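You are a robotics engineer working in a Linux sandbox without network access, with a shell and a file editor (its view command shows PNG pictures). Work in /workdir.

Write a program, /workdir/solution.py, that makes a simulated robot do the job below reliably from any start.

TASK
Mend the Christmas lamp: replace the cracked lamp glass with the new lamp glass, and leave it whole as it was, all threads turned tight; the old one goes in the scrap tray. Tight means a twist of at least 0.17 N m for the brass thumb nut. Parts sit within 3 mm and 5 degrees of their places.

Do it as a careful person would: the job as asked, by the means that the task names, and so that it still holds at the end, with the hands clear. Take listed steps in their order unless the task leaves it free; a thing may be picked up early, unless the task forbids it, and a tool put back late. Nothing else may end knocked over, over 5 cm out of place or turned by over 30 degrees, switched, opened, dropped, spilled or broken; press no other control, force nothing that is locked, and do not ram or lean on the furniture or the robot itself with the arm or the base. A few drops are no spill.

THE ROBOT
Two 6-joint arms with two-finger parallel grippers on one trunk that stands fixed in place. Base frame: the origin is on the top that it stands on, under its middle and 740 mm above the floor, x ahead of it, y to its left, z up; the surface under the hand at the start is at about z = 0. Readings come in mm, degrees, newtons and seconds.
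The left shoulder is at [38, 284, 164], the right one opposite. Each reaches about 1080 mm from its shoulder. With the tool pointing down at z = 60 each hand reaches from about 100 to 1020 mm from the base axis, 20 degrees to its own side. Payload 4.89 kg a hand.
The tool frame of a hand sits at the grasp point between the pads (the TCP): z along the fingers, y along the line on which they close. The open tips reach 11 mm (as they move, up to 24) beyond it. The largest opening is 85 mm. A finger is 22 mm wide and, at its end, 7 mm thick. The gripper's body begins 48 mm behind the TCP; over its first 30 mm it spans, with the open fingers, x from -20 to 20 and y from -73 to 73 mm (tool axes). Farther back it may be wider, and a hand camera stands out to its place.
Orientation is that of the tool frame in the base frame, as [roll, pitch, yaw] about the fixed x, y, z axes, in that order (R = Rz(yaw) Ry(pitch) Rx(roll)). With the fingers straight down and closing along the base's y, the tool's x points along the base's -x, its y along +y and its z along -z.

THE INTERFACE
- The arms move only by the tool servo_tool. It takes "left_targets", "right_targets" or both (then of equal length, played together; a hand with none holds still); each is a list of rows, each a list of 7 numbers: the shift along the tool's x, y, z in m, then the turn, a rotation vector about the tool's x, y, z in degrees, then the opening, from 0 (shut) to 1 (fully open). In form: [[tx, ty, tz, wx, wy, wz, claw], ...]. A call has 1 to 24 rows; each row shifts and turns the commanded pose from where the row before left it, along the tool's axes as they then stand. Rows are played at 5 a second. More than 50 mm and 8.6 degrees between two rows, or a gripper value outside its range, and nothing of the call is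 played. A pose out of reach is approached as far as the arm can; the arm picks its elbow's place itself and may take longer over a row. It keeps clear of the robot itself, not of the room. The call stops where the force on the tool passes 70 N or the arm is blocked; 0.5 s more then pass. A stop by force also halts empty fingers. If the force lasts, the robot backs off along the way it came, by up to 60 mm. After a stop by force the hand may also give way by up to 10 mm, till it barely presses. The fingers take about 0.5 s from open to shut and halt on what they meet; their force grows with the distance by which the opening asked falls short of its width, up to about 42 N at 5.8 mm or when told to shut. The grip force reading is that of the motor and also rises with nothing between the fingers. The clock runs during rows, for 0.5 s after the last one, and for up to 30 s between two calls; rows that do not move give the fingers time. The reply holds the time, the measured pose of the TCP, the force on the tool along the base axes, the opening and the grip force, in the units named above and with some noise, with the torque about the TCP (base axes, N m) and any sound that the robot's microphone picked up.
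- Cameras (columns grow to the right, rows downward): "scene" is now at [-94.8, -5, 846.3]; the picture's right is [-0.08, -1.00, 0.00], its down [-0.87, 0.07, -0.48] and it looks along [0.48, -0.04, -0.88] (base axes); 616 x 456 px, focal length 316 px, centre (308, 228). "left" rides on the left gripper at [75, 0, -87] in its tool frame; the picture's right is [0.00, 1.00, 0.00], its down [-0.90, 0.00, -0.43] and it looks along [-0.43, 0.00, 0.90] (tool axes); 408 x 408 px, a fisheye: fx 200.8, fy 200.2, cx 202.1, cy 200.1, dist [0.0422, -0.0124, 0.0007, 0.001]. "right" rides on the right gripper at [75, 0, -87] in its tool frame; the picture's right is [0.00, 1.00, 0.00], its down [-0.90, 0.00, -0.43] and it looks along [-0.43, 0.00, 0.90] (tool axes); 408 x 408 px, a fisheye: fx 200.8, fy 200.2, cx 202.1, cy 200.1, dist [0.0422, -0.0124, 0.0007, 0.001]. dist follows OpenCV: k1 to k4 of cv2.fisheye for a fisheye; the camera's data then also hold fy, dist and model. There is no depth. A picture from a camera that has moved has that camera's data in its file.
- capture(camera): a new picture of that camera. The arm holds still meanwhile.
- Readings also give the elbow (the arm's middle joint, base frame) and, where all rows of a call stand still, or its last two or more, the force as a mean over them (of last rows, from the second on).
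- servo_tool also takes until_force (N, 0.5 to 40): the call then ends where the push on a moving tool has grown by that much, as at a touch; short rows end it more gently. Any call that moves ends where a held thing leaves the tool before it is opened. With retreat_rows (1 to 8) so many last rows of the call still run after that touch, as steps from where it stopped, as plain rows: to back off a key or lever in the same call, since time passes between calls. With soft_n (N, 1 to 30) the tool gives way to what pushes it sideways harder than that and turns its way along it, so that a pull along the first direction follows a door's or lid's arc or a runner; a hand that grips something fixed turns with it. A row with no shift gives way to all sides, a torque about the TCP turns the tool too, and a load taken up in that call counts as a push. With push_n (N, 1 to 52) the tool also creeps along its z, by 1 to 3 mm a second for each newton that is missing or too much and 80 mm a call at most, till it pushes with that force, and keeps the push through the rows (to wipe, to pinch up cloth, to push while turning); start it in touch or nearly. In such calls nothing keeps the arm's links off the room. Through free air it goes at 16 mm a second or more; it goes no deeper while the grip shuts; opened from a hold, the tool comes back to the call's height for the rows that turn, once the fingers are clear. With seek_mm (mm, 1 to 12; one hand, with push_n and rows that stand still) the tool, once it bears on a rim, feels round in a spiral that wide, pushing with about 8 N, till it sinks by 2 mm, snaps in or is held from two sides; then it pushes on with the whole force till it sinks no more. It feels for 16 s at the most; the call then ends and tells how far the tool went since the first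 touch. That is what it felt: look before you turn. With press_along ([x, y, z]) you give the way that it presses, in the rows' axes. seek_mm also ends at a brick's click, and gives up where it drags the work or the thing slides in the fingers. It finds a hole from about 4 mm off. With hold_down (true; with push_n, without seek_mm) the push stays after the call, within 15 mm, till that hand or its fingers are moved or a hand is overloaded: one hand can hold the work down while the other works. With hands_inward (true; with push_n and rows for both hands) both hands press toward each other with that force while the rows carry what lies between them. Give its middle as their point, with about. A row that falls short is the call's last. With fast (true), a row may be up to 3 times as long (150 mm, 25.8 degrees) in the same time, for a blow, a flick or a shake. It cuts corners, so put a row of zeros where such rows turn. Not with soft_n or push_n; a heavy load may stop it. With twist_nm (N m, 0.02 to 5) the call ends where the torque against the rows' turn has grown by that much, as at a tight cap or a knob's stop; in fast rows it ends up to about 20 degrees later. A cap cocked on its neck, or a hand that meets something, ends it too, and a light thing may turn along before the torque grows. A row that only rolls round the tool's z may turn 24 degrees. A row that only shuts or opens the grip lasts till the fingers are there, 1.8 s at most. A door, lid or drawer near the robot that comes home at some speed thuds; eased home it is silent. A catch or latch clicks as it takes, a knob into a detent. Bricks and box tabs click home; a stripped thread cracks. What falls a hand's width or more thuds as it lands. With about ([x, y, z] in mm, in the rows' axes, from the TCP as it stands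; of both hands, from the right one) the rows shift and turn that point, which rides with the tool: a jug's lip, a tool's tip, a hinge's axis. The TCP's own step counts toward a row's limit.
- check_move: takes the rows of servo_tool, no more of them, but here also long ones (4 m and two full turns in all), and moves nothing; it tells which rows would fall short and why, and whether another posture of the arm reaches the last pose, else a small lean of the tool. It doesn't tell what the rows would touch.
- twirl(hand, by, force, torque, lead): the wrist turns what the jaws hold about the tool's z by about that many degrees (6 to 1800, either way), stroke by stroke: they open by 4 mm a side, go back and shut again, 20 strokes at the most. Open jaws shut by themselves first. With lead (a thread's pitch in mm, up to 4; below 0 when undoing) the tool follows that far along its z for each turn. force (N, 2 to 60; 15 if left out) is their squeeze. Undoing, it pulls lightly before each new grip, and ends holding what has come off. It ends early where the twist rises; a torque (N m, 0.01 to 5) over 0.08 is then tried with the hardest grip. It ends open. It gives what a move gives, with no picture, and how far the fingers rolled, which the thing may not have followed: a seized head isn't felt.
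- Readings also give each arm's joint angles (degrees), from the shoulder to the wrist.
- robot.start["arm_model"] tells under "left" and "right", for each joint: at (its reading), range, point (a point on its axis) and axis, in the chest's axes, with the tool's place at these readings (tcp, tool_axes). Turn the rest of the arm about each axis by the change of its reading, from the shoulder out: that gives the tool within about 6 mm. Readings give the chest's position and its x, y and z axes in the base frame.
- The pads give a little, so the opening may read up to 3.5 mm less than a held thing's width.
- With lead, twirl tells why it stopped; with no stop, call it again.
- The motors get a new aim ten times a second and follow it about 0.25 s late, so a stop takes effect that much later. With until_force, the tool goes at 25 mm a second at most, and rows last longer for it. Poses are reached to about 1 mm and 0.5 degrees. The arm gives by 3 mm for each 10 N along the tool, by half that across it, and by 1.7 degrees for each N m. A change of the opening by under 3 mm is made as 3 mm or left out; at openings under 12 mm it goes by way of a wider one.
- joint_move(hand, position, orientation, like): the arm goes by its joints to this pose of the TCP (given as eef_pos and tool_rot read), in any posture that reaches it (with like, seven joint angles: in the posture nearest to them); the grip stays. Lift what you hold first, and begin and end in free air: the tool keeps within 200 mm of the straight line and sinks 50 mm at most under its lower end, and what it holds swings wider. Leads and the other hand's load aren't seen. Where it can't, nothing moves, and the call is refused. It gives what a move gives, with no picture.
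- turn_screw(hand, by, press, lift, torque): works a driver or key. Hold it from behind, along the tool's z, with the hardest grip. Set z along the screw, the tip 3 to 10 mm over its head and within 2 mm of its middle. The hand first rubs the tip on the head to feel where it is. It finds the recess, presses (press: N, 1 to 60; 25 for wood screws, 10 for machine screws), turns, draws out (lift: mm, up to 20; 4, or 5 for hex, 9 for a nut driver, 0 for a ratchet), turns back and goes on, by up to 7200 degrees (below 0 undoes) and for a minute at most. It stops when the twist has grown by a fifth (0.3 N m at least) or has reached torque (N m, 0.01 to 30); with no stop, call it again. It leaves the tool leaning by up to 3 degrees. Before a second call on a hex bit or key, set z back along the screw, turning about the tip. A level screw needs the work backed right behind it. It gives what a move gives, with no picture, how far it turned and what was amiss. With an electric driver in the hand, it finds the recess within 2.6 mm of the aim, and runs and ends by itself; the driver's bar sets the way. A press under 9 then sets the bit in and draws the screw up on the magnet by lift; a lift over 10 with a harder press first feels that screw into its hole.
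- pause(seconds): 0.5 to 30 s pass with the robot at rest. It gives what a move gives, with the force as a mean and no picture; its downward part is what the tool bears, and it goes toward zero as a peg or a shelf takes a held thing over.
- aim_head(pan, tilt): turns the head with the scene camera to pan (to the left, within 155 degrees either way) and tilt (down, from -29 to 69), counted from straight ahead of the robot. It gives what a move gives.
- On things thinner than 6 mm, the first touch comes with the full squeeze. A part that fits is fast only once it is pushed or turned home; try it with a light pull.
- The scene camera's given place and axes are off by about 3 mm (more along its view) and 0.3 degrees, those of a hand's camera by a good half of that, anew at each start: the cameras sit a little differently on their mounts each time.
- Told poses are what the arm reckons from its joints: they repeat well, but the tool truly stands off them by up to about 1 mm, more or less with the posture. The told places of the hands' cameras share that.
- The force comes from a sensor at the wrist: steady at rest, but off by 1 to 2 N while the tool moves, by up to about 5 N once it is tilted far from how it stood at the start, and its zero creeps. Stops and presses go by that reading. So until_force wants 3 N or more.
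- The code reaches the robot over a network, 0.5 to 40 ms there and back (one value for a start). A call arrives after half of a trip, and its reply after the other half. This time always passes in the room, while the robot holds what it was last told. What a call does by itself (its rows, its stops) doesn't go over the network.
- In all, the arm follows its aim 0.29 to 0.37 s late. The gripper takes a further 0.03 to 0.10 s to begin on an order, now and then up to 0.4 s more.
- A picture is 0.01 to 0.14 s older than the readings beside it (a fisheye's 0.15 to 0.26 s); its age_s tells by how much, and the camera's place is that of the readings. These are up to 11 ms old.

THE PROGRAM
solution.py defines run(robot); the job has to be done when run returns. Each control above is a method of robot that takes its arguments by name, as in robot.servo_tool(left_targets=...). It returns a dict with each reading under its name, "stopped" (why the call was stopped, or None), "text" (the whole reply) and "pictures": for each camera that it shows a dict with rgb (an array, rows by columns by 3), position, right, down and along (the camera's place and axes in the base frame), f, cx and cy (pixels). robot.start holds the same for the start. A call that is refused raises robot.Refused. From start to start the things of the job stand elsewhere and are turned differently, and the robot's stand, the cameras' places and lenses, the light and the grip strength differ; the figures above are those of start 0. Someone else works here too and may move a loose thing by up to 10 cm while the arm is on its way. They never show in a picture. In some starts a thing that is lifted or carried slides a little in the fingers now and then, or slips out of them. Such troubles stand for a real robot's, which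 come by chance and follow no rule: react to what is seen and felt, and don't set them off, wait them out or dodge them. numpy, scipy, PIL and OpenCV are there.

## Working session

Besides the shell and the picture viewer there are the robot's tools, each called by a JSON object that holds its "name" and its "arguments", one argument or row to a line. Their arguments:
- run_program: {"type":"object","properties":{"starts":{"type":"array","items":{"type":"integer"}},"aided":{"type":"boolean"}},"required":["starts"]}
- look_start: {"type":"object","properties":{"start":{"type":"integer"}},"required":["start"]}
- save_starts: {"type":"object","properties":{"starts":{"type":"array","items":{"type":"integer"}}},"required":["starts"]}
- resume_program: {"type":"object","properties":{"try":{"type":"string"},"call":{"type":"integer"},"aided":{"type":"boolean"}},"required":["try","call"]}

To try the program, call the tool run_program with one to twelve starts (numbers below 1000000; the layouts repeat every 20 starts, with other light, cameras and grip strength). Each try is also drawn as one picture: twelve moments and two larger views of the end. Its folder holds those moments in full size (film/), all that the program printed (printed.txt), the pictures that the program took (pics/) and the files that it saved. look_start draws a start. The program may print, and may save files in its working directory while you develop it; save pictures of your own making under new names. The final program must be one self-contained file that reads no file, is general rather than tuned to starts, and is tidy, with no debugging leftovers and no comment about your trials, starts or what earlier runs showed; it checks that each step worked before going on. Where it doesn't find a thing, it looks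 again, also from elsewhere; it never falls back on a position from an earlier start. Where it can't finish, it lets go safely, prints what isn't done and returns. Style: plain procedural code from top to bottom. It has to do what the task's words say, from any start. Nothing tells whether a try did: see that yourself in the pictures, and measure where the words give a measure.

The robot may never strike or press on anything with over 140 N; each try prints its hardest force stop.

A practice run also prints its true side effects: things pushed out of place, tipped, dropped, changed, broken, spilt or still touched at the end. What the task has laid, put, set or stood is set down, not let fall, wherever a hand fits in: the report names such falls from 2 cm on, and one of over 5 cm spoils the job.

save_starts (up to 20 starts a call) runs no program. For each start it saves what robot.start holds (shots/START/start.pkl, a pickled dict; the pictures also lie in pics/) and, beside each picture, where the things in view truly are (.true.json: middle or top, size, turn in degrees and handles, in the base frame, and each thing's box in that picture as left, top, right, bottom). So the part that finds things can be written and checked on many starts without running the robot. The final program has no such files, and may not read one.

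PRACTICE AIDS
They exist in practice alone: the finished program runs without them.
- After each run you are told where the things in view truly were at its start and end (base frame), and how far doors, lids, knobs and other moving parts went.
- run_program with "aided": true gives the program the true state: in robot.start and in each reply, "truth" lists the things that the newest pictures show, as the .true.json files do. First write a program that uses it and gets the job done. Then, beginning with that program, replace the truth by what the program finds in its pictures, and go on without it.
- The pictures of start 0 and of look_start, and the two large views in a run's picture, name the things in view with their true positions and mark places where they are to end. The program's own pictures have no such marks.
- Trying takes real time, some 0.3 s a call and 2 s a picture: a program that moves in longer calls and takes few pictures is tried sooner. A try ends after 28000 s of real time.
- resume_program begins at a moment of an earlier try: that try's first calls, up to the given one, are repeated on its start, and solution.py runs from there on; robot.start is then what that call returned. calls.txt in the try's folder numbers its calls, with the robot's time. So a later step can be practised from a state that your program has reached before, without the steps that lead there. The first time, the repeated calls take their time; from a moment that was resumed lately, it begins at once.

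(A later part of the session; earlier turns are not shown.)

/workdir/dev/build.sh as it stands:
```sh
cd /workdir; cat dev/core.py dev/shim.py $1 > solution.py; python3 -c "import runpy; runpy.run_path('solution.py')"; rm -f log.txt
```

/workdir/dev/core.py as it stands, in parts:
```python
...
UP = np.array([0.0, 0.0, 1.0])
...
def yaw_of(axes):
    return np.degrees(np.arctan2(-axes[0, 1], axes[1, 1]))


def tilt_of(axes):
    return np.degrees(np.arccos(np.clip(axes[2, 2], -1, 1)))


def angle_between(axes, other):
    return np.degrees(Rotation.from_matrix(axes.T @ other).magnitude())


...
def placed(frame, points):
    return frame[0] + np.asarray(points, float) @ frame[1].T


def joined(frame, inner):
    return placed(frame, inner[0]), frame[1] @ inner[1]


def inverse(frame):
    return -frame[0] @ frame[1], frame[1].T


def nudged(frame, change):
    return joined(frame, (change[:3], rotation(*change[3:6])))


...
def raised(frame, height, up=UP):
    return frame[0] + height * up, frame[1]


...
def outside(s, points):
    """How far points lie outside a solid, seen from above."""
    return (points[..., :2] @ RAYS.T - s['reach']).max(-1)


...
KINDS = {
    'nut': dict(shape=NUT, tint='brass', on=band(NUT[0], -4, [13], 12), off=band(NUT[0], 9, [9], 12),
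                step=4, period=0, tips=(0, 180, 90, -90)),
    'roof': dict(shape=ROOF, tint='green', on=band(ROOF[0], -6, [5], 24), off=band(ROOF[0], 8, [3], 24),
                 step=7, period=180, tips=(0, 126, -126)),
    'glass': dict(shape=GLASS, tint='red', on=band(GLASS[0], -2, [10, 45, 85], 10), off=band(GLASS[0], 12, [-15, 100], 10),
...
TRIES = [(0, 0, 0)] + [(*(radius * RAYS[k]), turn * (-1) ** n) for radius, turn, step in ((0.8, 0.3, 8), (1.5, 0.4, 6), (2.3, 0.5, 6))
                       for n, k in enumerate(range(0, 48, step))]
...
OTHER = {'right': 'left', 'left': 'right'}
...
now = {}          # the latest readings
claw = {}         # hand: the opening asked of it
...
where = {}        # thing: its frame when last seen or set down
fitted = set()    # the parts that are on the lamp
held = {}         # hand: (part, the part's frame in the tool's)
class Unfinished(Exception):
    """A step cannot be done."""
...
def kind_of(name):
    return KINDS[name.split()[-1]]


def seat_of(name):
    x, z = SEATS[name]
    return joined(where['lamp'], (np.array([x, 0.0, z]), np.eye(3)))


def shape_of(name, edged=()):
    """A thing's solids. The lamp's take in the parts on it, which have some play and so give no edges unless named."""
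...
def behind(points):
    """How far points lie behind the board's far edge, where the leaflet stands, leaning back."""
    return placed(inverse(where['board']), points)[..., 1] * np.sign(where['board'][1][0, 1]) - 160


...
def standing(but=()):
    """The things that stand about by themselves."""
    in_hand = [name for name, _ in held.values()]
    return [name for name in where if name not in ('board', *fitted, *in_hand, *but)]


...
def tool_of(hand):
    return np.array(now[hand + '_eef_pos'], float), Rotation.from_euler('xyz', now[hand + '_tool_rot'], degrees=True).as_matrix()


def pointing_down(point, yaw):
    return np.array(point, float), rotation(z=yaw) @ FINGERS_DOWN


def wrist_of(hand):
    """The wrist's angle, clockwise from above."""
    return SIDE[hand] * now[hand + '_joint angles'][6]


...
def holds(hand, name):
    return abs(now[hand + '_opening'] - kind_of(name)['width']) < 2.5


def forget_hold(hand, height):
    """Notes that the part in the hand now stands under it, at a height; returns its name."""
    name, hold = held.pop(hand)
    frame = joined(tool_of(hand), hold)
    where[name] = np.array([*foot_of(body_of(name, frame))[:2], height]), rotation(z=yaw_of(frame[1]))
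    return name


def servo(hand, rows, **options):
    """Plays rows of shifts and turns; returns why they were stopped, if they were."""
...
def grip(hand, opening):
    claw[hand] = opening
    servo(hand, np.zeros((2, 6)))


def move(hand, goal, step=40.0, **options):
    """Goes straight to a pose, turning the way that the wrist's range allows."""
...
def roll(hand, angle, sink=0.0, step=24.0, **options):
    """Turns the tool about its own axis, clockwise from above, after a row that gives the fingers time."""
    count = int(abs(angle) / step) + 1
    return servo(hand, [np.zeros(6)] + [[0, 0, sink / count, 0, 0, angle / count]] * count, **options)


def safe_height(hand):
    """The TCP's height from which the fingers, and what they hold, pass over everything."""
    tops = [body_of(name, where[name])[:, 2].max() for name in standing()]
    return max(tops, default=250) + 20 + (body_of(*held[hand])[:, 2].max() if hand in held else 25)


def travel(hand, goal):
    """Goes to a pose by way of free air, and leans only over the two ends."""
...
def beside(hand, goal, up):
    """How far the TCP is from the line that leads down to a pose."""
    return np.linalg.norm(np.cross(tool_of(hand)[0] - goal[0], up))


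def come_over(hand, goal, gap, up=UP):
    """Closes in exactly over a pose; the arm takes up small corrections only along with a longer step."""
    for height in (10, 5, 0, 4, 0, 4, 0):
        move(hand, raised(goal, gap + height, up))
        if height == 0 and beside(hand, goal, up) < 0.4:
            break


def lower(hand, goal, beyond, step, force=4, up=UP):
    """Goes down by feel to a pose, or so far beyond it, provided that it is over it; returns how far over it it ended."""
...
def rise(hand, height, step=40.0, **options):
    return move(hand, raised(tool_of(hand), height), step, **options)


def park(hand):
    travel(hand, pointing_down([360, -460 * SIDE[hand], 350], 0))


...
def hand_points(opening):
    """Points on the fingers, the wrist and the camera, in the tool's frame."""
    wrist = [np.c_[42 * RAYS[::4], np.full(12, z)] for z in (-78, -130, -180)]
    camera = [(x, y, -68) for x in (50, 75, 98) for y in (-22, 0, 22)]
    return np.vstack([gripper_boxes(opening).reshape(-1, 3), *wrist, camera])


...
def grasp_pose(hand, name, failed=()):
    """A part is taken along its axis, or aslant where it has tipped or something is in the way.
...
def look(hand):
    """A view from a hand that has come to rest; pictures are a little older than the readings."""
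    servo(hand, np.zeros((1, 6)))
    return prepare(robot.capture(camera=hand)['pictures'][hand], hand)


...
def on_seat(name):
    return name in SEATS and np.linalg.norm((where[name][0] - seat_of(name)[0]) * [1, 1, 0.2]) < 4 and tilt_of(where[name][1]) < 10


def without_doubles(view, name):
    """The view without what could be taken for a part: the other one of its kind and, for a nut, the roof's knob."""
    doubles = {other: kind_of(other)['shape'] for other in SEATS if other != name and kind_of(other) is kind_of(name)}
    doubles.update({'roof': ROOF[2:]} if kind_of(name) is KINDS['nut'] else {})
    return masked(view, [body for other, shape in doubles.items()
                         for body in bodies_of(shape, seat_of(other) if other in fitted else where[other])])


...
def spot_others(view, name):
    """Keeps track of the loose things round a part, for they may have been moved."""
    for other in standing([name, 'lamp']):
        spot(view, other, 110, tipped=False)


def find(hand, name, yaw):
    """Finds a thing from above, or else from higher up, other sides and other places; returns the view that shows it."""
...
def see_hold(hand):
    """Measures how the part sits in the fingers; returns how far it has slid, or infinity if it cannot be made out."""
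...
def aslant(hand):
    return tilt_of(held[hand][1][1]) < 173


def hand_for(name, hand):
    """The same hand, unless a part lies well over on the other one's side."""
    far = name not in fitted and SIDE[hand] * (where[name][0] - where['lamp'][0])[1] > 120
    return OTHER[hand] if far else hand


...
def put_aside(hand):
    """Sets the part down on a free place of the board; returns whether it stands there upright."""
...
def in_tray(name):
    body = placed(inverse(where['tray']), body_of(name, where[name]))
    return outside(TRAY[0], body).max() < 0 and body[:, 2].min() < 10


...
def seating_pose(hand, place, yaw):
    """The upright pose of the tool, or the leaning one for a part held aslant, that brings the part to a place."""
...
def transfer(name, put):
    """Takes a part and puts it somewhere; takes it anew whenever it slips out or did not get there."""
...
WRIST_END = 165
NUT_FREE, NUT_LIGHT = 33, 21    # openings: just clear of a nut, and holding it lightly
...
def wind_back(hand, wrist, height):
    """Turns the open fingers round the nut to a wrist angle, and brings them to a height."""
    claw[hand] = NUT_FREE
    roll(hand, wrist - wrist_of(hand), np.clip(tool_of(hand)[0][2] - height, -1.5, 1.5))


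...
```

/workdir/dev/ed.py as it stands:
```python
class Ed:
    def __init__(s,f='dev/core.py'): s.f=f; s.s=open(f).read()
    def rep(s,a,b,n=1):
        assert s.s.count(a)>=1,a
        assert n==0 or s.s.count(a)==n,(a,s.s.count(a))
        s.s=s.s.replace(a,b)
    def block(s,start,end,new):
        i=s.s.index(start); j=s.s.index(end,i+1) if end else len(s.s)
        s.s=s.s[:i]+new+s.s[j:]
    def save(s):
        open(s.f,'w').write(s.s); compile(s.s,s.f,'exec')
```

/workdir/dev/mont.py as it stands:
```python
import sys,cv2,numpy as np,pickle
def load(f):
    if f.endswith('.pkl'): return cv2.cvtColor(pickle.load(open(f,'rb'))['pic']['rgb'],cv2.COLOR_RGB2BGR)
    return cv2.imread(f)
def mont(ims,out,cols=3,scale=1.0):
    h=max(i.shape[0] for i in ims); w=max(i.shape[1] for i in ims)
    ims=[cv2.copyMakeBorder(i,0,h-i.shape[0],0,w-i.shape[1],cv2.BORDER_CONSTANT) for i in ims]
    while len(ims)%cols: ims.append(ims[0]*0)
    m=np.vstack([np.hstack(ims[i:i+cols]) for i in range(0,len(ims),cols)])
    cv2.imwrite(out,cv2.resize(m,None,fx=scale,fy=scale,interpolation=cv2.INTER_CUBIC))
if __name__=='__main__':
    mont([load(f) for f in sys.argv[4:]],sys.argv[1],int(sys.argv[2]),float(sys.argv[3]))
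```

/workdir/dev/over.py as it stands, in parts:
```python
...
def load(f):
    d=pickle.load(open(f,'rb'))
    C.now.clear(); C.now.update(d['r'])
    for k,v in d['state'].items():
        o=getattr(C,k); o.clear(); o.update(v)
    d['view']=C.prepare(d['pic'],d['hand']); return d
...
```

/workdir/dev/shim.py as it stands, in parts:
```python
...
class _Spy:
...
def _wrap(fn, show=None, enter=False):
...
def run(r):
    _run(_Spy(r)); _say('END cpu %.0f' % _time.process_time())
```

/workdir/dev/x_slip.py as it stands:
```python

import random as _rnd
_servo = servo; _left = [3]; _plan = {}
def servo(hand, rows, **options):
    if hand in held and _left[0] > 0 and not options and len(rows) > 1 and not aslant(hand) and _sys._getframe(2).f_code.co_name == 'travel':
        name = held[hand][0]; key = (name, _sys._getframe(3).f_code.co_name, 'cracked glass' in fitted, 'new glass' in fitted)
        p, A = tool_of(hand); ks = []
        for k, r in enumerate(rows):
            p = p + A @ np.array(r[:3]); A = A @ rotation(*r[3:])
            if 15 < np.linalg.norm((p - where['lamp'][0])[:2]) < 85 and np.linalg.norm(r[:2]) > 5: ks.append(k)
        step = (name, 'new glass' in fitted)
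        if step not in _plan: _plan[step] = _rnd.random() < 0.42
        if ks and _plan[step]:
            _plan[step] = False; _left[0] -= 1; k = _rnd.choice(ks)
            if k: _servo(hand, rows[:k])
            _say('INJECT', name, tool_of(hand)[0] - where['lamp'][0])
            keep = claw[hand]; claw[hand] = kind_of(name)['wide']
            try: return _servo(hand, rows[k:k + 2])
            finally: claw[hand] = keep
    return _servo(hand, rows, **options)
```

View /tmp/a.png

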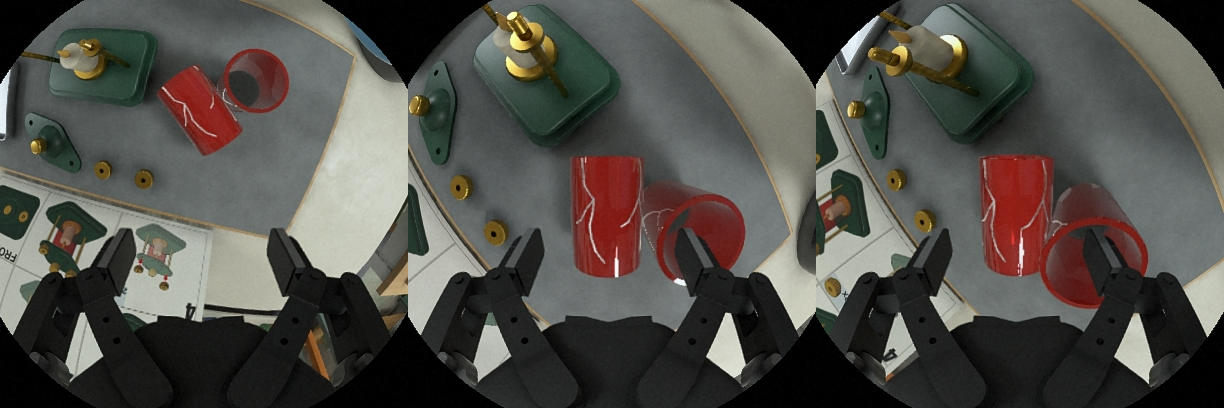

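```bash
cd /workdir; cp dev/core.py dev/core_v5.py; cat > /tmp/e.py <<'E'
import sys; sys.path.insert(0,'dev')
from ed import Ed
e=Ed()
e.block("def travel(hand, goal):","def beside",'''def travel(hand, goal):
    """Goes through free air to a pose, or over it if it lies low, and leans only over the two ends."""
    height, ends = safe_height(hand), []
    for point, axes in (tool_of(hand), goal):
        over = np.array([*point[:2], max(point[2], height)])
        ends.append([(over, axes)] + [pointing_down(over, yaw_of(axes))] * int(tilt_of(axes) < 165))
    for way in ends[0] + ends[1][::-1]:
        point, axes = tool_of(hand)
        if (np.linalg.norm(way[0] - point) > 3 or angle_between(way[1], axes) > 2) and move(hand, way):
            raise Unfinished('the %s arm was stopped on its way: %s' % (hand, now['stopped']))


def feel_to(hand, goal):
    """Goes slowly to a pose; returns whether it got there without touching anything."""
    return not move(hand, goal, 20, until_force=8) and np.linalg.norm(tool_of(hand)[0] - goal[0]) < 5


def approach(hand, goal):
    travel(hand, goal)
    return feel_to(hand, goal)


''')
e.block("def come_over(","def lower",'''def come_over(hand, goal, gap, up=UP):
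    """Closes in exactly over a pose, if nothing is in the way; small corrections take only along with a longer step."""
    for height in (10, 5, 0, 4, 0, 4, 0):
        if not feel_to(hand, raised(goal, gap + height, up)):
            return False
        if height == 0 and beside(hand, goal, up) < 0.4:
            break
    return True


''')
e.block("def lower(","def rise",'''def lower(hand, goal, beyond, step, force=4, up=UP):
    """Goes down by feel to the height of a pose, or so far beyond it; returns how far over the pose it ended."""
    point, axes = tool_of(hand)
    depth = (point - goal[0]) @ up + beyond
    count = int(depth / step) + 1
    servo(hand, [[*(-depth * up @ axes / count), 0, 0, 0]] * count, until_force=force)
    return (tool_of(hand)[0] - goal[0]) @ up


''')
e.block("def clearance(","def hand_points",'''def distance_to(name, points):
    local = placed(inverse(where[name]), points)
    return min(np.max([outside(s, local), local[:, 2] - s['high'], s['low'] - local[:, 2]], axis=0).min()
               for s in shape_of(name))


def clearance(points, but=()):
    """How near some points come to the leaflet and to the things that stand about."""
    leaflet = 0.9 * (8 + 0.5 * points[:, 2] - behind(points)).min()
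    return min([leaflet] + [distance_to(name, points) for name in standing(but)])


''')
e.rep('''    """The pose of the tool that brings the part in the hand to a place."""
    name, hold = held[hand]
    choices = [(joined(nudged(place, [0, 0, 0, 0, 0, yaw]), inverse(hold)), 0) for yaw in range(0, 360, kind_of(name)['period'] or 15)]
''','''    """The pose of the tool that brings the part in the hand to a place; the roof the way round that it was, if it can."""
    name, hold = held[hand]
    period = kind_of(name)['period']
    choices = [(joined(nudged(place, [0, 0, 0, 0, 0, yaw]), inverse(hold)), 50 * bool(period and yaw))
               for yaw in range(0, 360, period or 15)]
''')
e.rep("turned_round = name == 'lamp' and frame","turned_round = kind_of(name)['period'] == 180 and frame")
e.block("def take(name):","def let_go",'''def grip_part(hand, name, tool, above):
    """Closes in on a part, looks at it once more and grips it; returns whether it is seen or felt between the fingers."""
    kind, expected, up = kind_of(name), where[name], -tool[1][:, 2]
    if not (approach(hand, raised(tool, 75, up)) and feel_to(hand, raised(tool, 35, up))):
        return False
    views = [without_doubles(view, name) for view in (above, look(hand))]
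    frame, quality = (locate if name in fitted else identify)(views, name, expected)
    if quality < 0.55:
        return False
    where[name] = frame
    if angle_between(frame[1], expected[1]) > 8 or np.linalg.norm(frame[0] - expected[0]) > 10:
        return False
    tool = joined(frame, joined(inverse(expected), tool))
    if not come_over(hand, tool, 15, up) or lower(hand, tool, 0, 4, 6, up) > 2:
        return False
    grip(hand, kind['tight'])
    if holds(hand, name):
        held[hand] = name, joined(inverse(tool_of(hand)), frame)
        if aslant(hand) or see_hold(hand) < 3:
            fitted.discard(name)
            return True
        del held[hand]
    grip(hand, kind['wide'])
    return False


def take(name, waiting):
    """Finds a part and takes it up; returns the hand that has it.

    A loose part that leaves the hand no room is laid aside first, unless it is itself waiting for room."""
    kind, hand, tried = kind_of(name), 'right', []
    for _ in range(8):
        hand = hand_for(name, hand)
        park(OTHER[hand])
        claw[hand] = kind['wide']
        if name in fitted:
            above = find(hand, 'lamp', yaw_of(where['lamp'][1]) - 90)
            where[name] = seat_of(name)
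        else:
            above = find(hand, name, yaw_of(grasp_pose(hand, name)[1]))
        if hand != hand_for(name, hand):
            continue
        spot_others(above, name)
        tool = grasp_pose(hand, name, tried)
        crowding = [other for other in standing([name, 'lamp', 'tray', *waiting])
                    if distance_to(other, placed(tool, hand_points(kind['wide']))) < 0]
        if crowding:
            transfer(crowding[0], put_aside, [name, *waiting])
            continue
        tried.append(tool[1])
        gripped = grip_part(hand, name, tool, above)
        if gripped and kind['thread'] and on_seat(name):
            unscrew(hand)
        move(hand, raised(tool_of(hand), 40, -tool[1][:, 2]), 10)
        if gripped:
            return hand
    raise Unfinished('the %s cannot be gripped' % name)


''')
e.rep("""    travel(hand, raised(tool, 22))
    unsure""","""    if not approach(hand, raised(tool, 22)):
        return False
    unsure""")
e.block("    travel(hand, raised(seating_pose(hand, place, yaw), kind['gap'] + 10))","    forget_hold(hand, place[0][2])","""    arrived = approach(hand, raised(seating_pose(hand, place, yaw), kind['gap'] + 10))
    for dx, dy, turn in TRIES if arrived else ():
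        if see_hold(hand) > kind['slide']:
            put_aside(hand)
            return False
        tool = seating_pose(hand, nudged(place, [dx, dy, 0, 0, 0, turn]), yaw)
        if come_over(hand, tool, kind['gap']) and lower(hand, tool, 3, 1.2) < 2:
            break
        rise(hand, kind['gap'])
    else:
        put_aside(hand)
        return False
""")
e.rep("def transfer(name, put):","def transfer(name, put, waiting=()):")
e.rep("""                hand = take(name)
                if kind_of(name)['thread'] and on_seat(name):
                    unscrew(hand)
""","""                hand = take(name, waiting)
""")
e.rep("""    for name in ('tray', 'cracked glass'):
        find(hand, name, 0)
    if not in_tray('cracked glass'):
        raise Unfinished('the cracked glass is no longer in the tray')
""","""    for name in ('tray', 'cracked glass'):
        find(hand, name, 0)
    if not in_tray('cracked glass'):
        transfer('cracked glass', put_in_tray)
""")
e.save()
E
python3 /tmp/e.py; cat > dev/x_lift.py <<'E'

def unscrew(hand):
    name, _ = held.pop(hand)
    nut = kind_of(name)
    home = seat_of(name)[0][2] + nut['grasp']
    turned = 0
    for stroke in range(8):
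        wind_back(hand, WRIST_END, home + min(turned / 360, nut['thread']))
        start = wrist_of(hand)
        if stroke == 0:
            grip(hand, 0)
            roll(hand, -30, step=5)
        claw[hand] = NUT_LIGHT
        angle = wrist_of(hand) + WRIST_END
        roll(hand, -angle, -angle / 360)
        turned += start - wrist_of(hand)
        if stroke in (1, 5, 6):
            grip(hand, nut['tight']); servo(hand, np.zeros((4, 6)))
            z0 = tool_of(hand)[0][2]; f0 = now[hand + '_force']
            s = rise(hand, 7, 1.5, until_force=3); servo(hand, np.zeros((4, 6)))
            look(hand)
            print(stroke, round(turned), s, round(tool_of(hand)[0][2] - z0, 1), f0, now[hand + '_force'], now[hand + '_wrist_torque'], [(t['name'], t['centre'], t['tilt']) for t in _truth[0] if 'roof' in t['name'] or 'nut' in t['name']])
            if stroke == 6: raise SystemExit
            move(hand, raised(tool_of(hand), z0 - tool_of(hand)[0][2]), 1.5)
E
sh dev/build.sh dev/x_lift.py; sed -i 's/raise SystemExit/raise Unfinished("test")/' solution.py
```

```text
(no output)
```

{"name": "run_program", "arguments": {
  "starts": [28],
  "aided": true
}}

```text
start 28: the program ran to its end; ended at 142 s after 83 calls; force stops 0; side effects: none; picture: runs/020_start28/film.png
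truly, at the start (base frame, mm): new lamp glass middle [335.0, 146.0, 52.0], turned -125.0 degrees; lamp roof middle [315.0, -70.0, 135.0], turned -90.0 degrees; brass thumb nut middle [315.0, -20.0, 128.0], turned -90.0 degrees; brass thumb nut middle [315.0, -120.0, 128.0], turned -90.0 degrees; cracked lamp glass middle [315.0, -70.0, 74.0], turned -90.0 degrees; scrap tray top [375.0, -290.0, 13.0], turned -90.0 degrees; lamp leaflet middle [610.0, -70.0, 133.0], turned -90.0 degrees; scrap tray middle [375.0, -290.0, 19.0], turned -90.0 degrees; lamp foot middle [315.0, -70.0, 70.0], turned -90.0 degrees; grey project board middle [345.0, -70.0, 5.0], turned -90.0 degrees
truly, at the end (base frame, mm): new lamp glass middle [335.0, 146.0, 52.0], turned -125.0 degrees; lamp roof middle [315.0, -70.0, 136.0], turned -90.0 degrees; brass thumb nut middle [315.0, -20.0, 128.0], turned -90.0 degrees; brass thumb nut middle [315.0, -120.0, 134.0], turned 59.0 degrees; cracked lamp glass middle [315.0, -70.0, 74.0], turned -90.0 degrees; scrap tray top [375.0, -290.0, 13.0], turned -90.0 degrees; scrap tray middle [375.0, -290.0, 19.0], turned -90.0 degrees
1 661 stopped in row 3 (right hand): the force on the tool changed by as much as was asked; the commanded pose now lies on the row's line, as far along as the tool got 0.0 [0.3, 0.0, -3.2] [0.0, -0.4, 0.0] [0.06, 0.02, 0.0] [('lamp roof', [315.0, -70.0, 136.0], 0), ('brass thumb nut', [315.0, -20.0, 128.0], 0), ('brass thumb nut', [315.0, -120.0, 130.0], 0)]
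5 1982 stopped in row 3 (right hand): the force on the tool changed by as much as was asked; the commanded pose now lies on the row's line, as far along as the tool got 0.0 [-0.8, -0.2, -0.2] [-1.0, -0.7, -0.3] [0.1, -0.1, 0.02] [('lamp roof', [315.0, -70.0, 136.0], 0), ('brass thumb nut', [315.0, -20.0, 128.0], 0), ('brass thumb nut', [315.0, -120.0, 134.0], 0)]
6 2313 None 7.4 [-0.3, 0.0, -0.2] [-0.4, -0.3, -0.8] [0.05, -0.04, -0.02] [('lamp roof', [315.0, -70.0, 136.0], 0), ('brass thumb nut', [315.0, -20.0, 128.0], 0), ('brass thumb nut', [315.0, -121.0, 142.0], 0)]
Stopped: test.
Not done: unscrew the first nut.
Not done: unscrew the second nut.
Not done: lift the roof off.
Not done: put the cracked glass in the tray.
Not done: put the new glass in.
Not done: put the roof back.
Not done: screw the first nut tight.
Not done: screw the second nut tight.
```

```bash
cd /workdir; cat >> dev/x_slip.py <<'E'
if _rnd.random() < 0.4:
    KINDS['nut']['aside'] = (130, 170); KINDS['roof']['aside'] = (-60, 190); print('LEFT')
E
sh dev/build.sh dev/x_slip.py; python3 -c "import solution"
```

```text
LEFT
```

{"name": "run_program", "arguments": {
  "starts": [28,29,30,31,32,33,34,35],
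  "aided": true
}}

```text
start 28: the program ran to its end; ended at 602 s after 382 calls; force stops 0; side effects: none; picture: runs/021_start28/film.png
truly, at the start (base frame, mm): new lamp glass middle [335.0, 146.0, 52.0], turned -125.0 degrees; lamp roof middle [315.0, -70.0, 135.0], turned -90.0 degrees; brass thumb nut middle [315.0, -20.0, 128.0], turned -90.0 degrees; brass thumb nut middle [315.0, -120.0, 128.0], turned -90.0 degrees; cracked lamp glass middle [315.0, -70.0, 74.0], turned -90.0 degrees; scrap tray top [375.0, -290.0, 13.0], turned -90.0 degrees; lamp leaflet middle [610.0, -70.0, 133.0], turned -90.0 degrees; scrap tray middle [375.0, -290.0, 19.0], turned -90.0 degrees; lamp foot middle [315.0, -70.0, 70.0], turned -90.0 degrees; grey project board middle [345.0, -70.0, 5.0], turned -90.0 degrees
truly, at the end (base frame, mm): new lamp glass middle [317.0, -70.0, 74.0], turned -147.0 degrees; lamp roof middle [386.0, 53.0, 28.0], turned -43.0 degrees; brass thumb nut middle [453.0, 152.0, 17.0], turned 36.0 degrees; brass thumb nut middle [452.0, 92.0, 17.0], turned -15.0 degrees; cracked lamp glass middle [378.0, -290.0, 56.0], turned -91.0 degrees; scrap tray top [375.0, -290.0, 13.0], turned -90.0 degrees; scrap tray middle [375.0, -290.0, 19.0], turned -90.0 degrees
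LEFT
The second nut slipped out of the fingers; taking it again.
The new glass slipped out of the fingers; taking it again.
The roof slipped out of the fingers; taking it again.
Stopped: the roof cannot be gripped.
Not done: put the roof back.
Not done: screw the first nut tight.
Not done: screw the second nut tight.

start 29: the program ran to its end; ended at 1234 s after 814 calls; force stops 0; side effects: none; picture: runs/021_start29/film.png
truly, at the start (base frame, mm): new lamp glass middle [270.0, 63.0, 52.0], turned 43.0 degrees; lamp roof middle [265.0, -70.0, 135.0], turned -90.0 degrees; brass thumb nut middle [265.0, -20.0, 128.0], turned -90.0 degrees; brass thumb nut middle [265.0, -120.0, 128.0], turned -90.0 degrees; cracked lamp glass middle [265.0, -70.0, 74.0], turned -90.0 degrees; scrap tray top [325.0, -290.0, 13.0], turned -90.0 degrees; lamp leaflet middle [560.0, -70.0, 133.0], turned -90.0 degrees; scrap tray middle [325.0, -290.0, 19.0], turned -90.0 degrees; grey project board middle [295.0, -70.0, 5.0], turned -90.0 degrees; lamp foot middle [265.0, -70.0, 70.0], turned -90.0 degrees
truly, at the end (base frame, mm): new lamp glass middle [265.0, -70.0, 74.0], turned 85.0 degrees; lamp roof middle [265.0, -69.0, 135.0], turned -90.0 degrees; brass thumb nut middle [265.0, -19.0, 128.0], turned -59.0 degrees; brass thumb nut middle [264.0, -119.0, 128.0], turned -152.0 degrees; cracked lamp glass middle [322.0, -291.0, 56.0], turned -135.0 degrees; scrap tray top [325.0, -290.0, 13.0], turned -90.0 degrees; scrap tray middle [325.0, -290.0, 19.0], turned -90.0 degrees
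The first nut slipped out of the fingers; taking it again.
The cracked glass slipped out of the fingers; taking it again.
The new glass slipped out of the fingers; taking it again.
The lamp is mended.

start 30: the program ran to its end; ended at 879 s after 571 calls; force stops 0; side effects: none; picture: runs/021_start30/film.png
truly, at the start (base frame, mm): new lamp glass middle [474.0, 215.0, 52.0], turned 125.0 degrees; lamp roof middle [315.0, -70.0, 135.0], turned -90.0 degrees; brass thumb nut middle [315.0, -20.0, 128.0], turned -90.0 degrees; brass thumb nut middle [315.0, -120.0, 128.0], turned -90.0 degrees; cracked lamp glass middle [315.0, -70.0, 74.0], turned -90.0 degrees; scrap tray top [375.0, -290.0, 13.0], turned -90.0 degrees; lamp leaflet middle [613.0, -60.0, 133.0], turned -91.0 degrees; scrap tray middle [375.0, -290.0, 19.0], turned -90.0 degrees; grey project board middle [345.0, -70.0, 5.0], turned -90.0 degrees; lamp foot middle [315.0, -70.0, 70.0], turned -90.0 degrees
truly, at the end (base frame, mm): new lamp glass middle [313.0, -70.0, 74.0], turned 84.0 degrees; lamp roof middle [313.0, -69.0, 135.0], turned -92.0 degrees; brass thumb nut middle [315.0, -20.0, 128.0], turned -114.0 degrees; brass thumb nut middle [311.0, -120.0, 128.0], turned -10.0 degrees; cracked lamp glass middle [373.0, -290.0, 56.0], turned -85.0 degrees; scrap tray middle [375.0, -290.0, 19.0], turned -90.0 degrees
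The cracked glass slipped out of the fingers; taking it again.
The second nut slipped out of the fingers; taking it again.
Stopped: the roof is not seen on its seat.

start 31: the program ran to its end; ended at 1074 s after 712 calls; force stops 0; side effects: none; picture: runs/021_start31/film.png
truly, at the start (base frame, mm): new lamp glass middle [273.0, 200.0, 52.0], turned 81.0 degrees; lamp roof middle [265.0, -20.0, 135.0], turned -90.0 degrees; brass thumb nut middle [265.0, 30.0, 128.0], turned -90.0 degrees; brass thumb nut middle [265.0, -70.0, 128.0], turned -90.0 degrees; cracked lamp glass middle [265.0, -20.0, 74.0], turned -90.0 degrees; scrap tray top [325.0, -240.0, 13.0], turned -90.0 degrees; lamp leaflet middle [560.0, -20.0, 133.0], turned -90.0 degrees; scrap tray middle [325.0, -240.0, 19.0], turned -90.0 degrees
truly, at the end (base frame, mm): new lamp glass middle [264.0, -19.0, 74.0], turned -174.0 degrees; lamp roof middle [265.0, -19.0, 135.0], turned -90.0 degrees; brass thumb nut middle [265.0, 30.0, 128.0], turned -72.0 degrees; brass thumb nut middle [265.0, -70.0, 128.0], turned -12.0 degrees; cracked lamp glass middle [328.0, -240.0, 56.0], turned -91.0 degrees; scrap tray top [325.0, -240.0, 13.0], turned -90.0 degrees; scrap tray middle [325.0, -240.0, 19.0], turned -90.0 degrees
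The first nut slipped out of the fingers; taking it again.
The first nut slipped out of the fingers; taking it again.
The new glass slipped out of the fingers; taking it again.
The new glass slipped out of the fingers; taking it again.
The roof slipped out of the fingers; taking it again.
The lamp is mended.

start 32: the program ran to its end; ended at 1000 s after 649 calls; force stops 0; side effects: none; picture: runs/021_start32/film.png
truly, at the start (base frame, mm): new lamp glass middle [211.0, 154.0, 52.0], turned -119.0 degrees; lamp roof middle [265.0, -20.0, 135.0], turned -90.0 degrees; brass thumb nut middle [265.0, 30.0, 128.0], turned -90.0 degrees; brass thumb nut middle [265.0, -70.0, 128.0], turned -90.0 degrees; cracked lamp glass middle [265.0, -20.0, 74.0], turned -90.0 degrees; scrap tray top [325.0, -240.0, 13.0], turned -90.0 degrees; lamp leaflet middle [560.0, -20.0, 133.0], turned -90.0 degrees; scrap tray middle [325.0, -240.0, 19.0], turned -90.0 degrees; grey project board middle [295.0, -20.0, 5.0], turned -90.0 degrees; lamp foot middle [265.0, -20.0, 70.0], turned -90.0 degrees
truly, at the end (base frame, mm): new lamp glass middle [264.0, -20.0, 74.0], turned -124.0 degrees; lamp roof middle [264.0, -20.0, 135.0], turned -90.0 degrees; brass thumb nut middle [264.0, 29.0, 128.0], turned -178.0 degrees; brass thumb nut middle [264.0, -71.0, 128.0], turned -60.0 degrees; cracked lamp glass middle [325.0, -240.0, 56.0], turned -91.0 degrees; scrap tray top [325.0, -240.0, 13.0], turned -90.0 degrees; scrap tray middle [325.0, -240.0, 19.0], turned -90.0 degrees
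LEFT
The second nut slipped out of the fingers; taking it again.
The roof slipped out of the fingers; taking it again.
The first nut slipped out of the fingers; taking it again.
The second nut slipped out of the fingers; taking it again.
The lamp is mended.

start 33: the program ran to its end; ended at 284 s after 137 calls; force stops 0; side effects: none; picture: runs/021_start33/film.png
truly, at the start (base frame, mm): new lamp glass middle [287.0, 197.0, 52.0], turned 56.0 degrees; lamp roof middle [315.0, -20.0, 135.0], turned -90.0 degrees; brass thumb nut middle [315.0, 30.0, 128.0], turned -90.0 degrees; brass thumb nut middle [315.0, -70.0, 128.0], turned -90.0 degrees; cracked lamp glass middle [315.0, -20.0, 74.0], turned -90.0 degrees; scrap tray top [375.0, -240.0, 13.0], turned -90.0 degrees; lamp leaflet middle [610.0, -20.0, 133.0], turned -90.0 degrees; scrap tray middle [375.0, -240.0, 19.0], turned -90.0 degrees; lamp foot middle [315.0, -20.0, 70.0], turned -90.0 degrees; grey project board middle [345.0, -20.0, 5.0], turned -90.0 degrees
truly, at the end (base frame, mm): new lamp glass middle [287.0, 197.0, 52.0], turned 57.0 degrees; lamp roof middle [315.0, -20.0, 136.0], turned -89.0 degrees; brass thumb nut middle [314.0, 29.0, 128.0], turned -89.0 degrees; brass thumb nut middle [315.0, -71.0, 134.0], turned 72.0 degrees; cracked lamp glass middle [314.0, -20.0, 74.0], turned -89.0 degrees; scrap tray top [375.0, -240.0, 13.0], turned -90.0 degrees; scrap tray middle [375.0, -240.0, 19.0], turned -90.0 degrees
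LEFT
The first nut slipped out of the fingers; taking it again.
Stopped: the first nut does not come off.
Not done: unscrew the first nut.
Not done: unscrew the second nut.
Not done: lift the roof off.
Not done: put the cracked glass in the tray.
Not done: put the new glass in.
Not done: put the roof back.
Not done: screw the first nut tight.
Not done: screw the second nut tight.

start 34: the program ran to its end; ended at 1138 s after 684 calls; force stops 0; side effects: none; picture: runs/021_start34/film.png
truly, at the start (base frame, mm): new lamp glass middle [301.0, 196.0, 52.0], turned -11.0 degrees; lamp roof middle [265.0, 30.0, 135.0], turned -90.0 degrees; brass thumb nut middle [265.0, 80.0, 128.0], turned -90.0 degrees; brass thumb nut middle [265.0, -20.0, 128.0], turned -90.0 degrees; cracked lamp glass middle [265.0, 30.0, 74.0], turned -90.0 degrees; scrap tray top [325.0, -190.0, 13.0], turned -90.0 degrees; lamp leaflet middle [560.0, 30.0, 133.0], turned -90.0 degrees; scrap tray middle [325.0, -190.0, 19.0], turned -90.0 degrees
truly, at the end (base frame, mm): new lamp glass middle [265.0, 30.0, 74.0], turned -31.0 degrees; lamp roof middle [265.0, 31.0, 135.0], turned -91.0 degrees; brass thumb nut middle [265.0, 80.0, 128.0], turned 142.0 degrees; brass thumb nut middle [265.0, -20.0, 128.0], turned -92.0 degrees; cracked lamp glass middle [323.0, -191.0, 56.0], turned -75.0 degrees; scrap tray top [325.0, -190.0, 13.0], turned -90.0 degrees; scrap tray middle [325.0, -190.0, 19.0], turned -90.0 degrees
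The cracked glass slipped out of the fingers; taking it again.
The first nut slipped out of the fingers; taking it again.
The second nut slipped out of the fingers; taking it again.
The second nut slipped out of the fingers; taking it again.
Stopped: the roof is not seen on its seat.

start 35: the program ran to its end; ended at 904 s after 538 calls; force stops 0; side effects: none; picture: runs/021_start35/film.png
truly, at the start (base frame, mm): new lamp glass middle [360.0, 245.0, 52.0], turned 142.0 degrees; lamp roof middle [315.0, -20.0, 135.0], turned -90.0 degrees; brass thumb nut middle [315.0, 30.0, 128.0], turned -90.0 degrees; brass thumb nut middle [315.0, -70.0, 128.0], turned -90.0 degrees; cracked lamp glass middle [315.0, -20.0, 74.0], turned -90.0 degrees; scrap tray top [375.0, -240.0, 13.0], turned -90.0 degrees; lamp leaflet middle [613.0, -25.0, 133.0], turned -90.0 degrees; scrap tray middle [375.0, -240.0, 19.0], turned -90.0 degrees
truly, at the end (base frame, mm): new lamp glass middle [314.0, -20.0, 74.0], turned 107.0 degrees; lamp roof middle [315.0, -19.0, 135.0], turned -90.0 degrees; brass thumb nut middle [314.0, 30.0, 128.0], turned -96.0 degrees; brass thumb nut middle [315.0, -70.0, 128.0], turned -145.0 degrees; cracked lamp glass middle [379.0, -241.0, 56.0], turned -90.0 degrees; scrap tray top [375.0, -240.0, 13.0], turned -90.0 degrees; scrap tray middle [375.0, -240.0, 19.0], turned -90.0 degrees
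The first nut slipped out of the fingers; taking it again.
The second nut slipped out of the fingers; taking it again.
The first nut slipped out of the fingers; taking it again.
The lamp is mended.
```

```bash
cd /workdir; echo == 33; awk '/INJECT/{f=1} f' runs/021_start33/log.txt | grep -v "pic " | cut -c1-200 | head -34; for s in 30 34; do echo == $s; tail -7 runs/021_start$s/log.txt | cut -c1-200; done
```

```text
== 33
  124    INJECT first nut [ -0.2 -50.1 193.4]
  128    > take first nut
  132      identify first nut [ 298.9 -129.2   21.2] moved [ 7.1  1.7 12.2] tilt 90.0 q 0.49 n82 err [ -23.6  -58.7 -112.8] yaw 0.0 ttilt 0
  132      identify first nut [ 283.3 -140.2   21.4] moved [  8.6 -10.2   0. ] tilt 90.0 q 0.42 n79 err [ -25.3  -66.3 -112.6] yaw 0.0 ttilt 0
  132      identify first nut [ 309.8 -130.4   21.4] moved [-0.9 -3.1  0. ] tilt 90.0 q 0.54 n79 err [   1.6  -63.5 -112.6] yaw 0.0 ttilt 0
  132      identify first nut [ 309.8 -129.9   22.4] moved [-26.1   1.4   1.1] tilt 89.3 q 0.56 n79 err [   1.8  -62.7 -111.5] yaw 0.0 ttilt 0
  132      identify first nut [315.  -77.9 122.4] moved [ 0.6 -3.4  1.4] tilt 19.8 q 0.93 n79 err [-0.4 -5.4 -4.6] yaw 0.0 ttilt 0
  132      spot first nut True [315.  -77.9 122.4] yaw -5.8 tilt 19.8 q[] err [-0.4 -5.4 -4.6] yaw 0.0 ttilt 0
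  138      spot first nut True [314.7 -70.  135. ] yaw 89.8 tilt 0.0 q[0.49, 0.74, 0.72, 0.4, 1.0, 1.0, 0.96, 1.0] err [-0.3 -0.   8.5] yaw 0.0 ttilt 0
  138      spot tray True [ 375.1 -240.4    9. ] yaw 0.4 tilt 0.0 q[0.84] err [ 0.1 -0.4 -0. ] yaw 0.4 ttilt 0
  138      spot new glass True [285.1 198.1   9. ] yaw -6.7 tilt 0.0 q[0.82, 0.78, 0.79] err [-1.9  1.1 -0.5] yaw 0.0 ttilt 0
  138      grasp_pose [314.7 -70.  163. ] yaw 90 lean 0 [ 0.  0. -1.] room 19
  143      identify first nut [314.8 -70.4 128. ] moved [ 0.1 -0.4 -7. ] tilt 1.0 q 0.79 n79 err [-0.2 -0.3  1.5] yaw 0.0 ttilt 0
  149      lower over -0.6 off [-0.4  0. ] at [314.3 -69.9 155.4] F [-0.2, 0.5, 0.0] T [-0.08, -0.04, 0.0]
  151      see_hold 0.41 hold [ 0.1  0.2 27.5] tilt 179.7 q[0.92] err [-0.5 -0.5  1.5] yaw 0.0 ttilt 0
  151      > unscrew right
  154        wind_back [314.2 -70.3 156.3] F [0.9, 0.0, 0.0]
  167        wind_back [314.5 -70.  155.3] F [0.4, 0.5, -0.1]
  177        wind_back [314.7 -69.9 156. ] F [0.1, 0.2, -0.4]
  187        wind_back [314.7 -69.8 155.7] F [0.5, 0.4, -0.2]
  197        wind_back [314.6 -70.  155.2] F [-0.3, 0.4, -0.4]
  208        wind_back [314.5 -70.2 155.2] F [-0.1, 0.2, -0.1]
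  218        wind_back [314.7 -70.1 155.1] F [-0.1, 0.0, -0.2]
  228        wind_back [314.7 -69.9 155.3] F [0.0, 0.1, -0.4]
  238        wind_back [314.6 -70.  154.8] F [-0.2, 0.3, -0.4]
  248        wind_back [314.6 -70.3 154.9] F [0.4, 0.0, -0.3]
  258        wind_back [314.3 -69.8 154.6] F [0.2, -0.2, -0.3]
  269        wind_back [314.4 -70.5 154.5] F [-0.3, 0.1, -0.5]
  275        ! unscrew Unfinished('the first nut does not come off')
  275      ! take Unfinished('the first nut does not come off')
  275    ! transfer Unfinished('the first nut does not come off')
  284  END cpu 8
== 30
  870    locate second nut [315.1 -20.2 121. ] moved [-0.  -0.1  0. ] yaw 0.0 tilt 0.0 q[0.87, 0.89, 0.85] err [ 0.1 -0.2  0.5] yaw 0.0 ttilt 0
  870    sits second nut True
  874  pic 082 right
  874  spot lamp True [313.3 -70.5   9. ] yaw 88.0 tilt 0.0 q[1.0] err [ 0.3 -0.5  0. ] yaw -0.0 ttilt 0
  874  locate roof [313.2 -69.5 116. ] moved [-0.1  1.   0. ] yaw -0.0 tilt 0.0 q[0.54, 0.56, 0.55] err [ 0.2 -0.5  0.5] yaw -0.0 ttilt 0
  874  sits roof False
  879  END cpu 23
== 34
 1128    locate second nut [264.6  80.6 121. ] moved [-0.3 -0.2  0. ] yaw 0.0 tilt 0.0 q[0.85, 0.85, 0.83] err [-0.4  0.6  0.5] yaw 0.0 ttilt 0
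 1128    sits second nut True
 1132  pic 094 right
 1132  spot lamp True [264.4  31.3   9. ] yaw 89.6 tilt 0.0 q[1.0] err [-0.6  1.3  0. ] yaw -0.4 ttilt 0
 1132  locate roof [264.6  31.7 116. ] moved [0.2 0.4 0. ] yaw -0.4 tilt 0.0 q[0.53, 0.59, 0.58] err [-0.4  0.7  0.5] yaw 0.2 ttilt 0
 1132  sits roof False
 1138  END cpu 41
```

```bash
cd /workdir; echo == 28; awk '/INJECT roof/{f=1} f' runs/021_start28/log.txt | grep -v "pic \|spot \(tray\|new\|first\|second\|cracked\)" | cut -c1-190 | head -44
```

```text
== 28
  452    INJECT roof [  6.2  80.6 188. ]
  456    > take roof
  463      identify roof [392.8  68.3  39.8] moved [-3.7 -0.1  0.4] tilt 127.0 q 0.94 n87 err [1.  0.8 0. ] yaw -14.5 ttilt 125
  463      identify roof [410.8  57.1  39.4] moved [-8.1  3.7  0. ] tilt 126.0 q 0.54 n75 err [17.8 -9.8 -0.1] yaw 6.0 ttilt 125
  463      identify roof [372.7  81.2  39.4] moved [ 8.9 -6.9  0. ] tilt 126.0 q 0.43 n75 err [-19.2  13.5  -0.1] yaw 11.1 ttilt 125
  463      spot roof True [392.8  68.3  39.8] yaw -55.5 tilt 127.0 q[] err [1.  0.8 0. ] yaw -14.5 ttilt 125
  469      spot roof True [393.4  68.   39.8] yaw -56.8 tilt 127.0 q[1.0] err [1.3 0.7 0. ] yaw -15.8 ttilt 125
  476      spot roof True [393.   67.5  39.8] yaw -56.8 tilt 127.0 q[1.0] err [0.9 0.2 0. ] yaw -15.8 ttilt 125
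  476      grasp_pose [376.5  48.2  38.8] yaw 49 lean 13 [-0.1 -0.2 -1. ] room 8
  488      spot roof True [392.9  67.5  39.8] yaw -56.9 tilt 127.0 q[1.0] err [0.8 0.2 0. ] yaw -15.9 ttilt 125
  488      grasp_pose [380.7  53.7  40.4] yaw 49 lean 21 [ 0.3 -0.2 -0.9] room 21
  501      spot roof True [393.3  67.2  39.8] yaw -57.7 tilt 127.0 q[1.0] err [ 1. -0.  0.] yaw -15.7 ttilt 125
  501      grasp_pose [371.2  42.9  40.5] yaw -132 lean 26 [ 0.4  0.2 -0.9] room 14
  514      identify roof [393.3  67.2  39.8] moved [0. 0. 0.] tilt 127.0 q 0.90 n1 err [ 1.1 -0.   0. ] yaw -15.6 ttilt 125
  527      spot roof True [393.4  67.   39.8] yaw -57.9 tilt 127.0 q[1.0] err [1.  0.8 0. ] yaw -15.9 ttilt 125
  527      grasp_pose [380.9  53.4  40.4] yaw 48 lean 21 [ 0.3 -0.2 -0.9] room 21
  541      spot roof True [393.4  66.7  39.8] yaw -58.3 tilt 127.0 q[1.0] err [0.9 0.6 0. ] yaw -15.3 ttilt 125
  541      grasp_pose [375.1  46.7  39.6] yaw 47 lean 15 [-0.1 -0.2 -1. ] room 4
  554      spot roof True [394.2  66.7  39.8] yaw -58.3 tilt 127.0 q[1.0] err [0.8 0.6 0. ] yaw -15.3 ttilt 125
  554      grasp_pose [371.9  42.6  40.5] yaw -133 lean 26 [ 0.4  0.2 -0.9] room 14
  568      identify roof [393.8  67.6  41.2] moved [-0.4  0.8  1.4] tilt 126.1 q 0.98 n3 err [0.5 1.2 1.7] yaw -18.0 ttilt 125
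  581      spot roof True [394.   67.6  41.2] yaw -61.1 tilt 126.1 q[1.0] err [0.7 1.2 1.7] yaw -18.1 ttilt 125
  581      grasp_pose [376.8  48.9  40.9] yaw -133 lean 15 [ 0.   0.3 -1. ] room 40
  594      ! take Unfinished('the roof cannot be gripped')
  594    ! transfer Unfinished('the roof cannot be gripped')
  602  END cpu 14
```

```bash
cd /workdir; grep -n "pic " runs/021_start28/log.txt | awk '$2>=460' | cut -c1-40 | tr '\n' ';'; ls runs/021_start28/*.pkl | tail -13 | xargs -n1 basename | tr '\n' ' '; ls runs/021_start33/*.pkl | tail -5 | xargs -n1 basename | tr '\n' ' '; python3 dev/mont.py /tmp/a.png 3 1.1 $(ls runs/021_start28/*grip_part*.pkl | tail -2) $(ls runs/021_start33/*.pkl | tail -2) runs/021_start30/082*.pkl runs/021_start34/094*.pkl
```

```text
197:  463      pic 045 right;202:  469      pic 046 right;204:  476      pic 047 left;211:  488      pic 048 left;218:  501      pic 049 left;225:  514      pic 050 left;227:  527      pic 051 left;234:  541      pic 052 left;241:  554      pic 053 left;248:  568      pic 054 left;250:  581      pic 055 left;043_take_grip_part.pkl 044_grip_part_see_hold.pkl 045_take_find.pkl 046_take_find.pkl 047_take_find.pkl 048_take_find.pkl 049_take_find.pkl 050_take_grip_part.pkl 051_take_find.pkl 052_take_find.pkl 053_take_find.pkl 054_take_grip_part.pkl 055_take_find.pkl 010_grip_part_see_hold.pkl 011_take_find.pkl 012_take_find.pkl 013_take_grip_part.pkl 014_grip_part_see_hold.pkl 
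```

View /tmp/a.png

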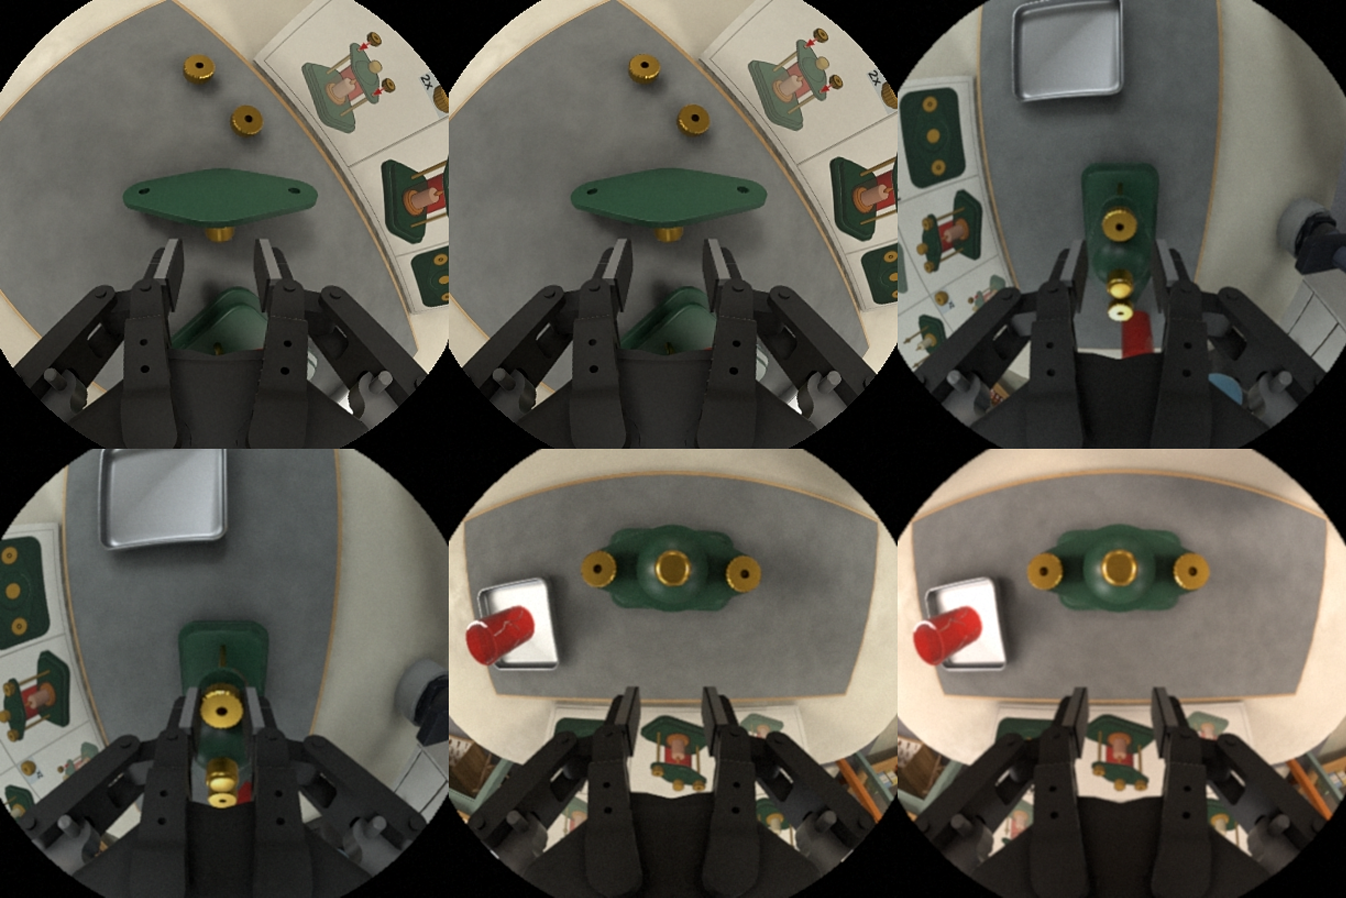

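```bash
cd /workdir; cat >> dev/shim.py <<'E'
_wrap('feel_to', lambda r, hand, goal: None if r else 'STOP %s left %s at %s F %s T %s' % ((now['stopped'] or 'short')[:28], goal[0] - tool_of(hand)[0], tool_of(hand)[0], now[hand + '_force'], now[hand + '_wrist_torque']))
def _restore(r, f):
    global robot
    d = _pk.load(open(f, 'rb'))
    robot = _Spy(r); robot.start = dict(r.start, arm_model={'left': {'point': [[60, 420, 0]]}, 'right': {'point': [[60, -420, 0]]}})
    now.update(d['r'])
    for k, v in d['state'].items(): globals()[k].update(v)
E
cat > dev/res.sh <<'E'
#!/bin/sh
# res.sh run pic body.py : builds a solution that restores the state at that picture; prints the call to resume from
f=$(ls /workdir/runs/$1/$2_*.pkl)
{ echo; echo "def run(r):"; echo "    _restore(r, '$f')"; sed 's/^/    /' $3; } > dev/x_res.py
sh dev/build.sh dev/x_res.py
grep capture runs/$1/calls.txt | sed -n "$(expr $2 + 1)p"
E
cat > /tmp/b.py <<'E'
hand = 'right'; name, _ = held.pop(hand)
for k in range(3):
    wind_back(hand, WRIST_END, 155.5); claw[hand] = NUT_LIGHT
    roll(hand, -330, -0.9); print('after roll', tool_of(hand)[0], now['right_force'], now['right_wrist_torque'], now['right_opening'])
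    grip(hand, 17); z0 = tool_of(hand)[0][2]
    for i in range(4 + k):
        servo(hand, [[0, 0, -1.5, 0, 0, 0]] + [np.zeros(6)] * 2); look(hand)
        print(k, round(tool_of(hand)[0][2] - z0, 1), now['right_force'], [(t['name'][-4:], t['centre'], t['tilt'], t['yaw']) for t in _truth[0] if 'roof' in t['name'] or 'nut' in t['name']])
        if now['right_force'][2] < -7: break
    move(hand, raised(tool_of(hand), z0 - tool_of(hand)[0][2]), 1.5)
E
sh dev/res.sh 021_start33 014 /tmp/b.py
```

```text
82 150.8 s capture
```

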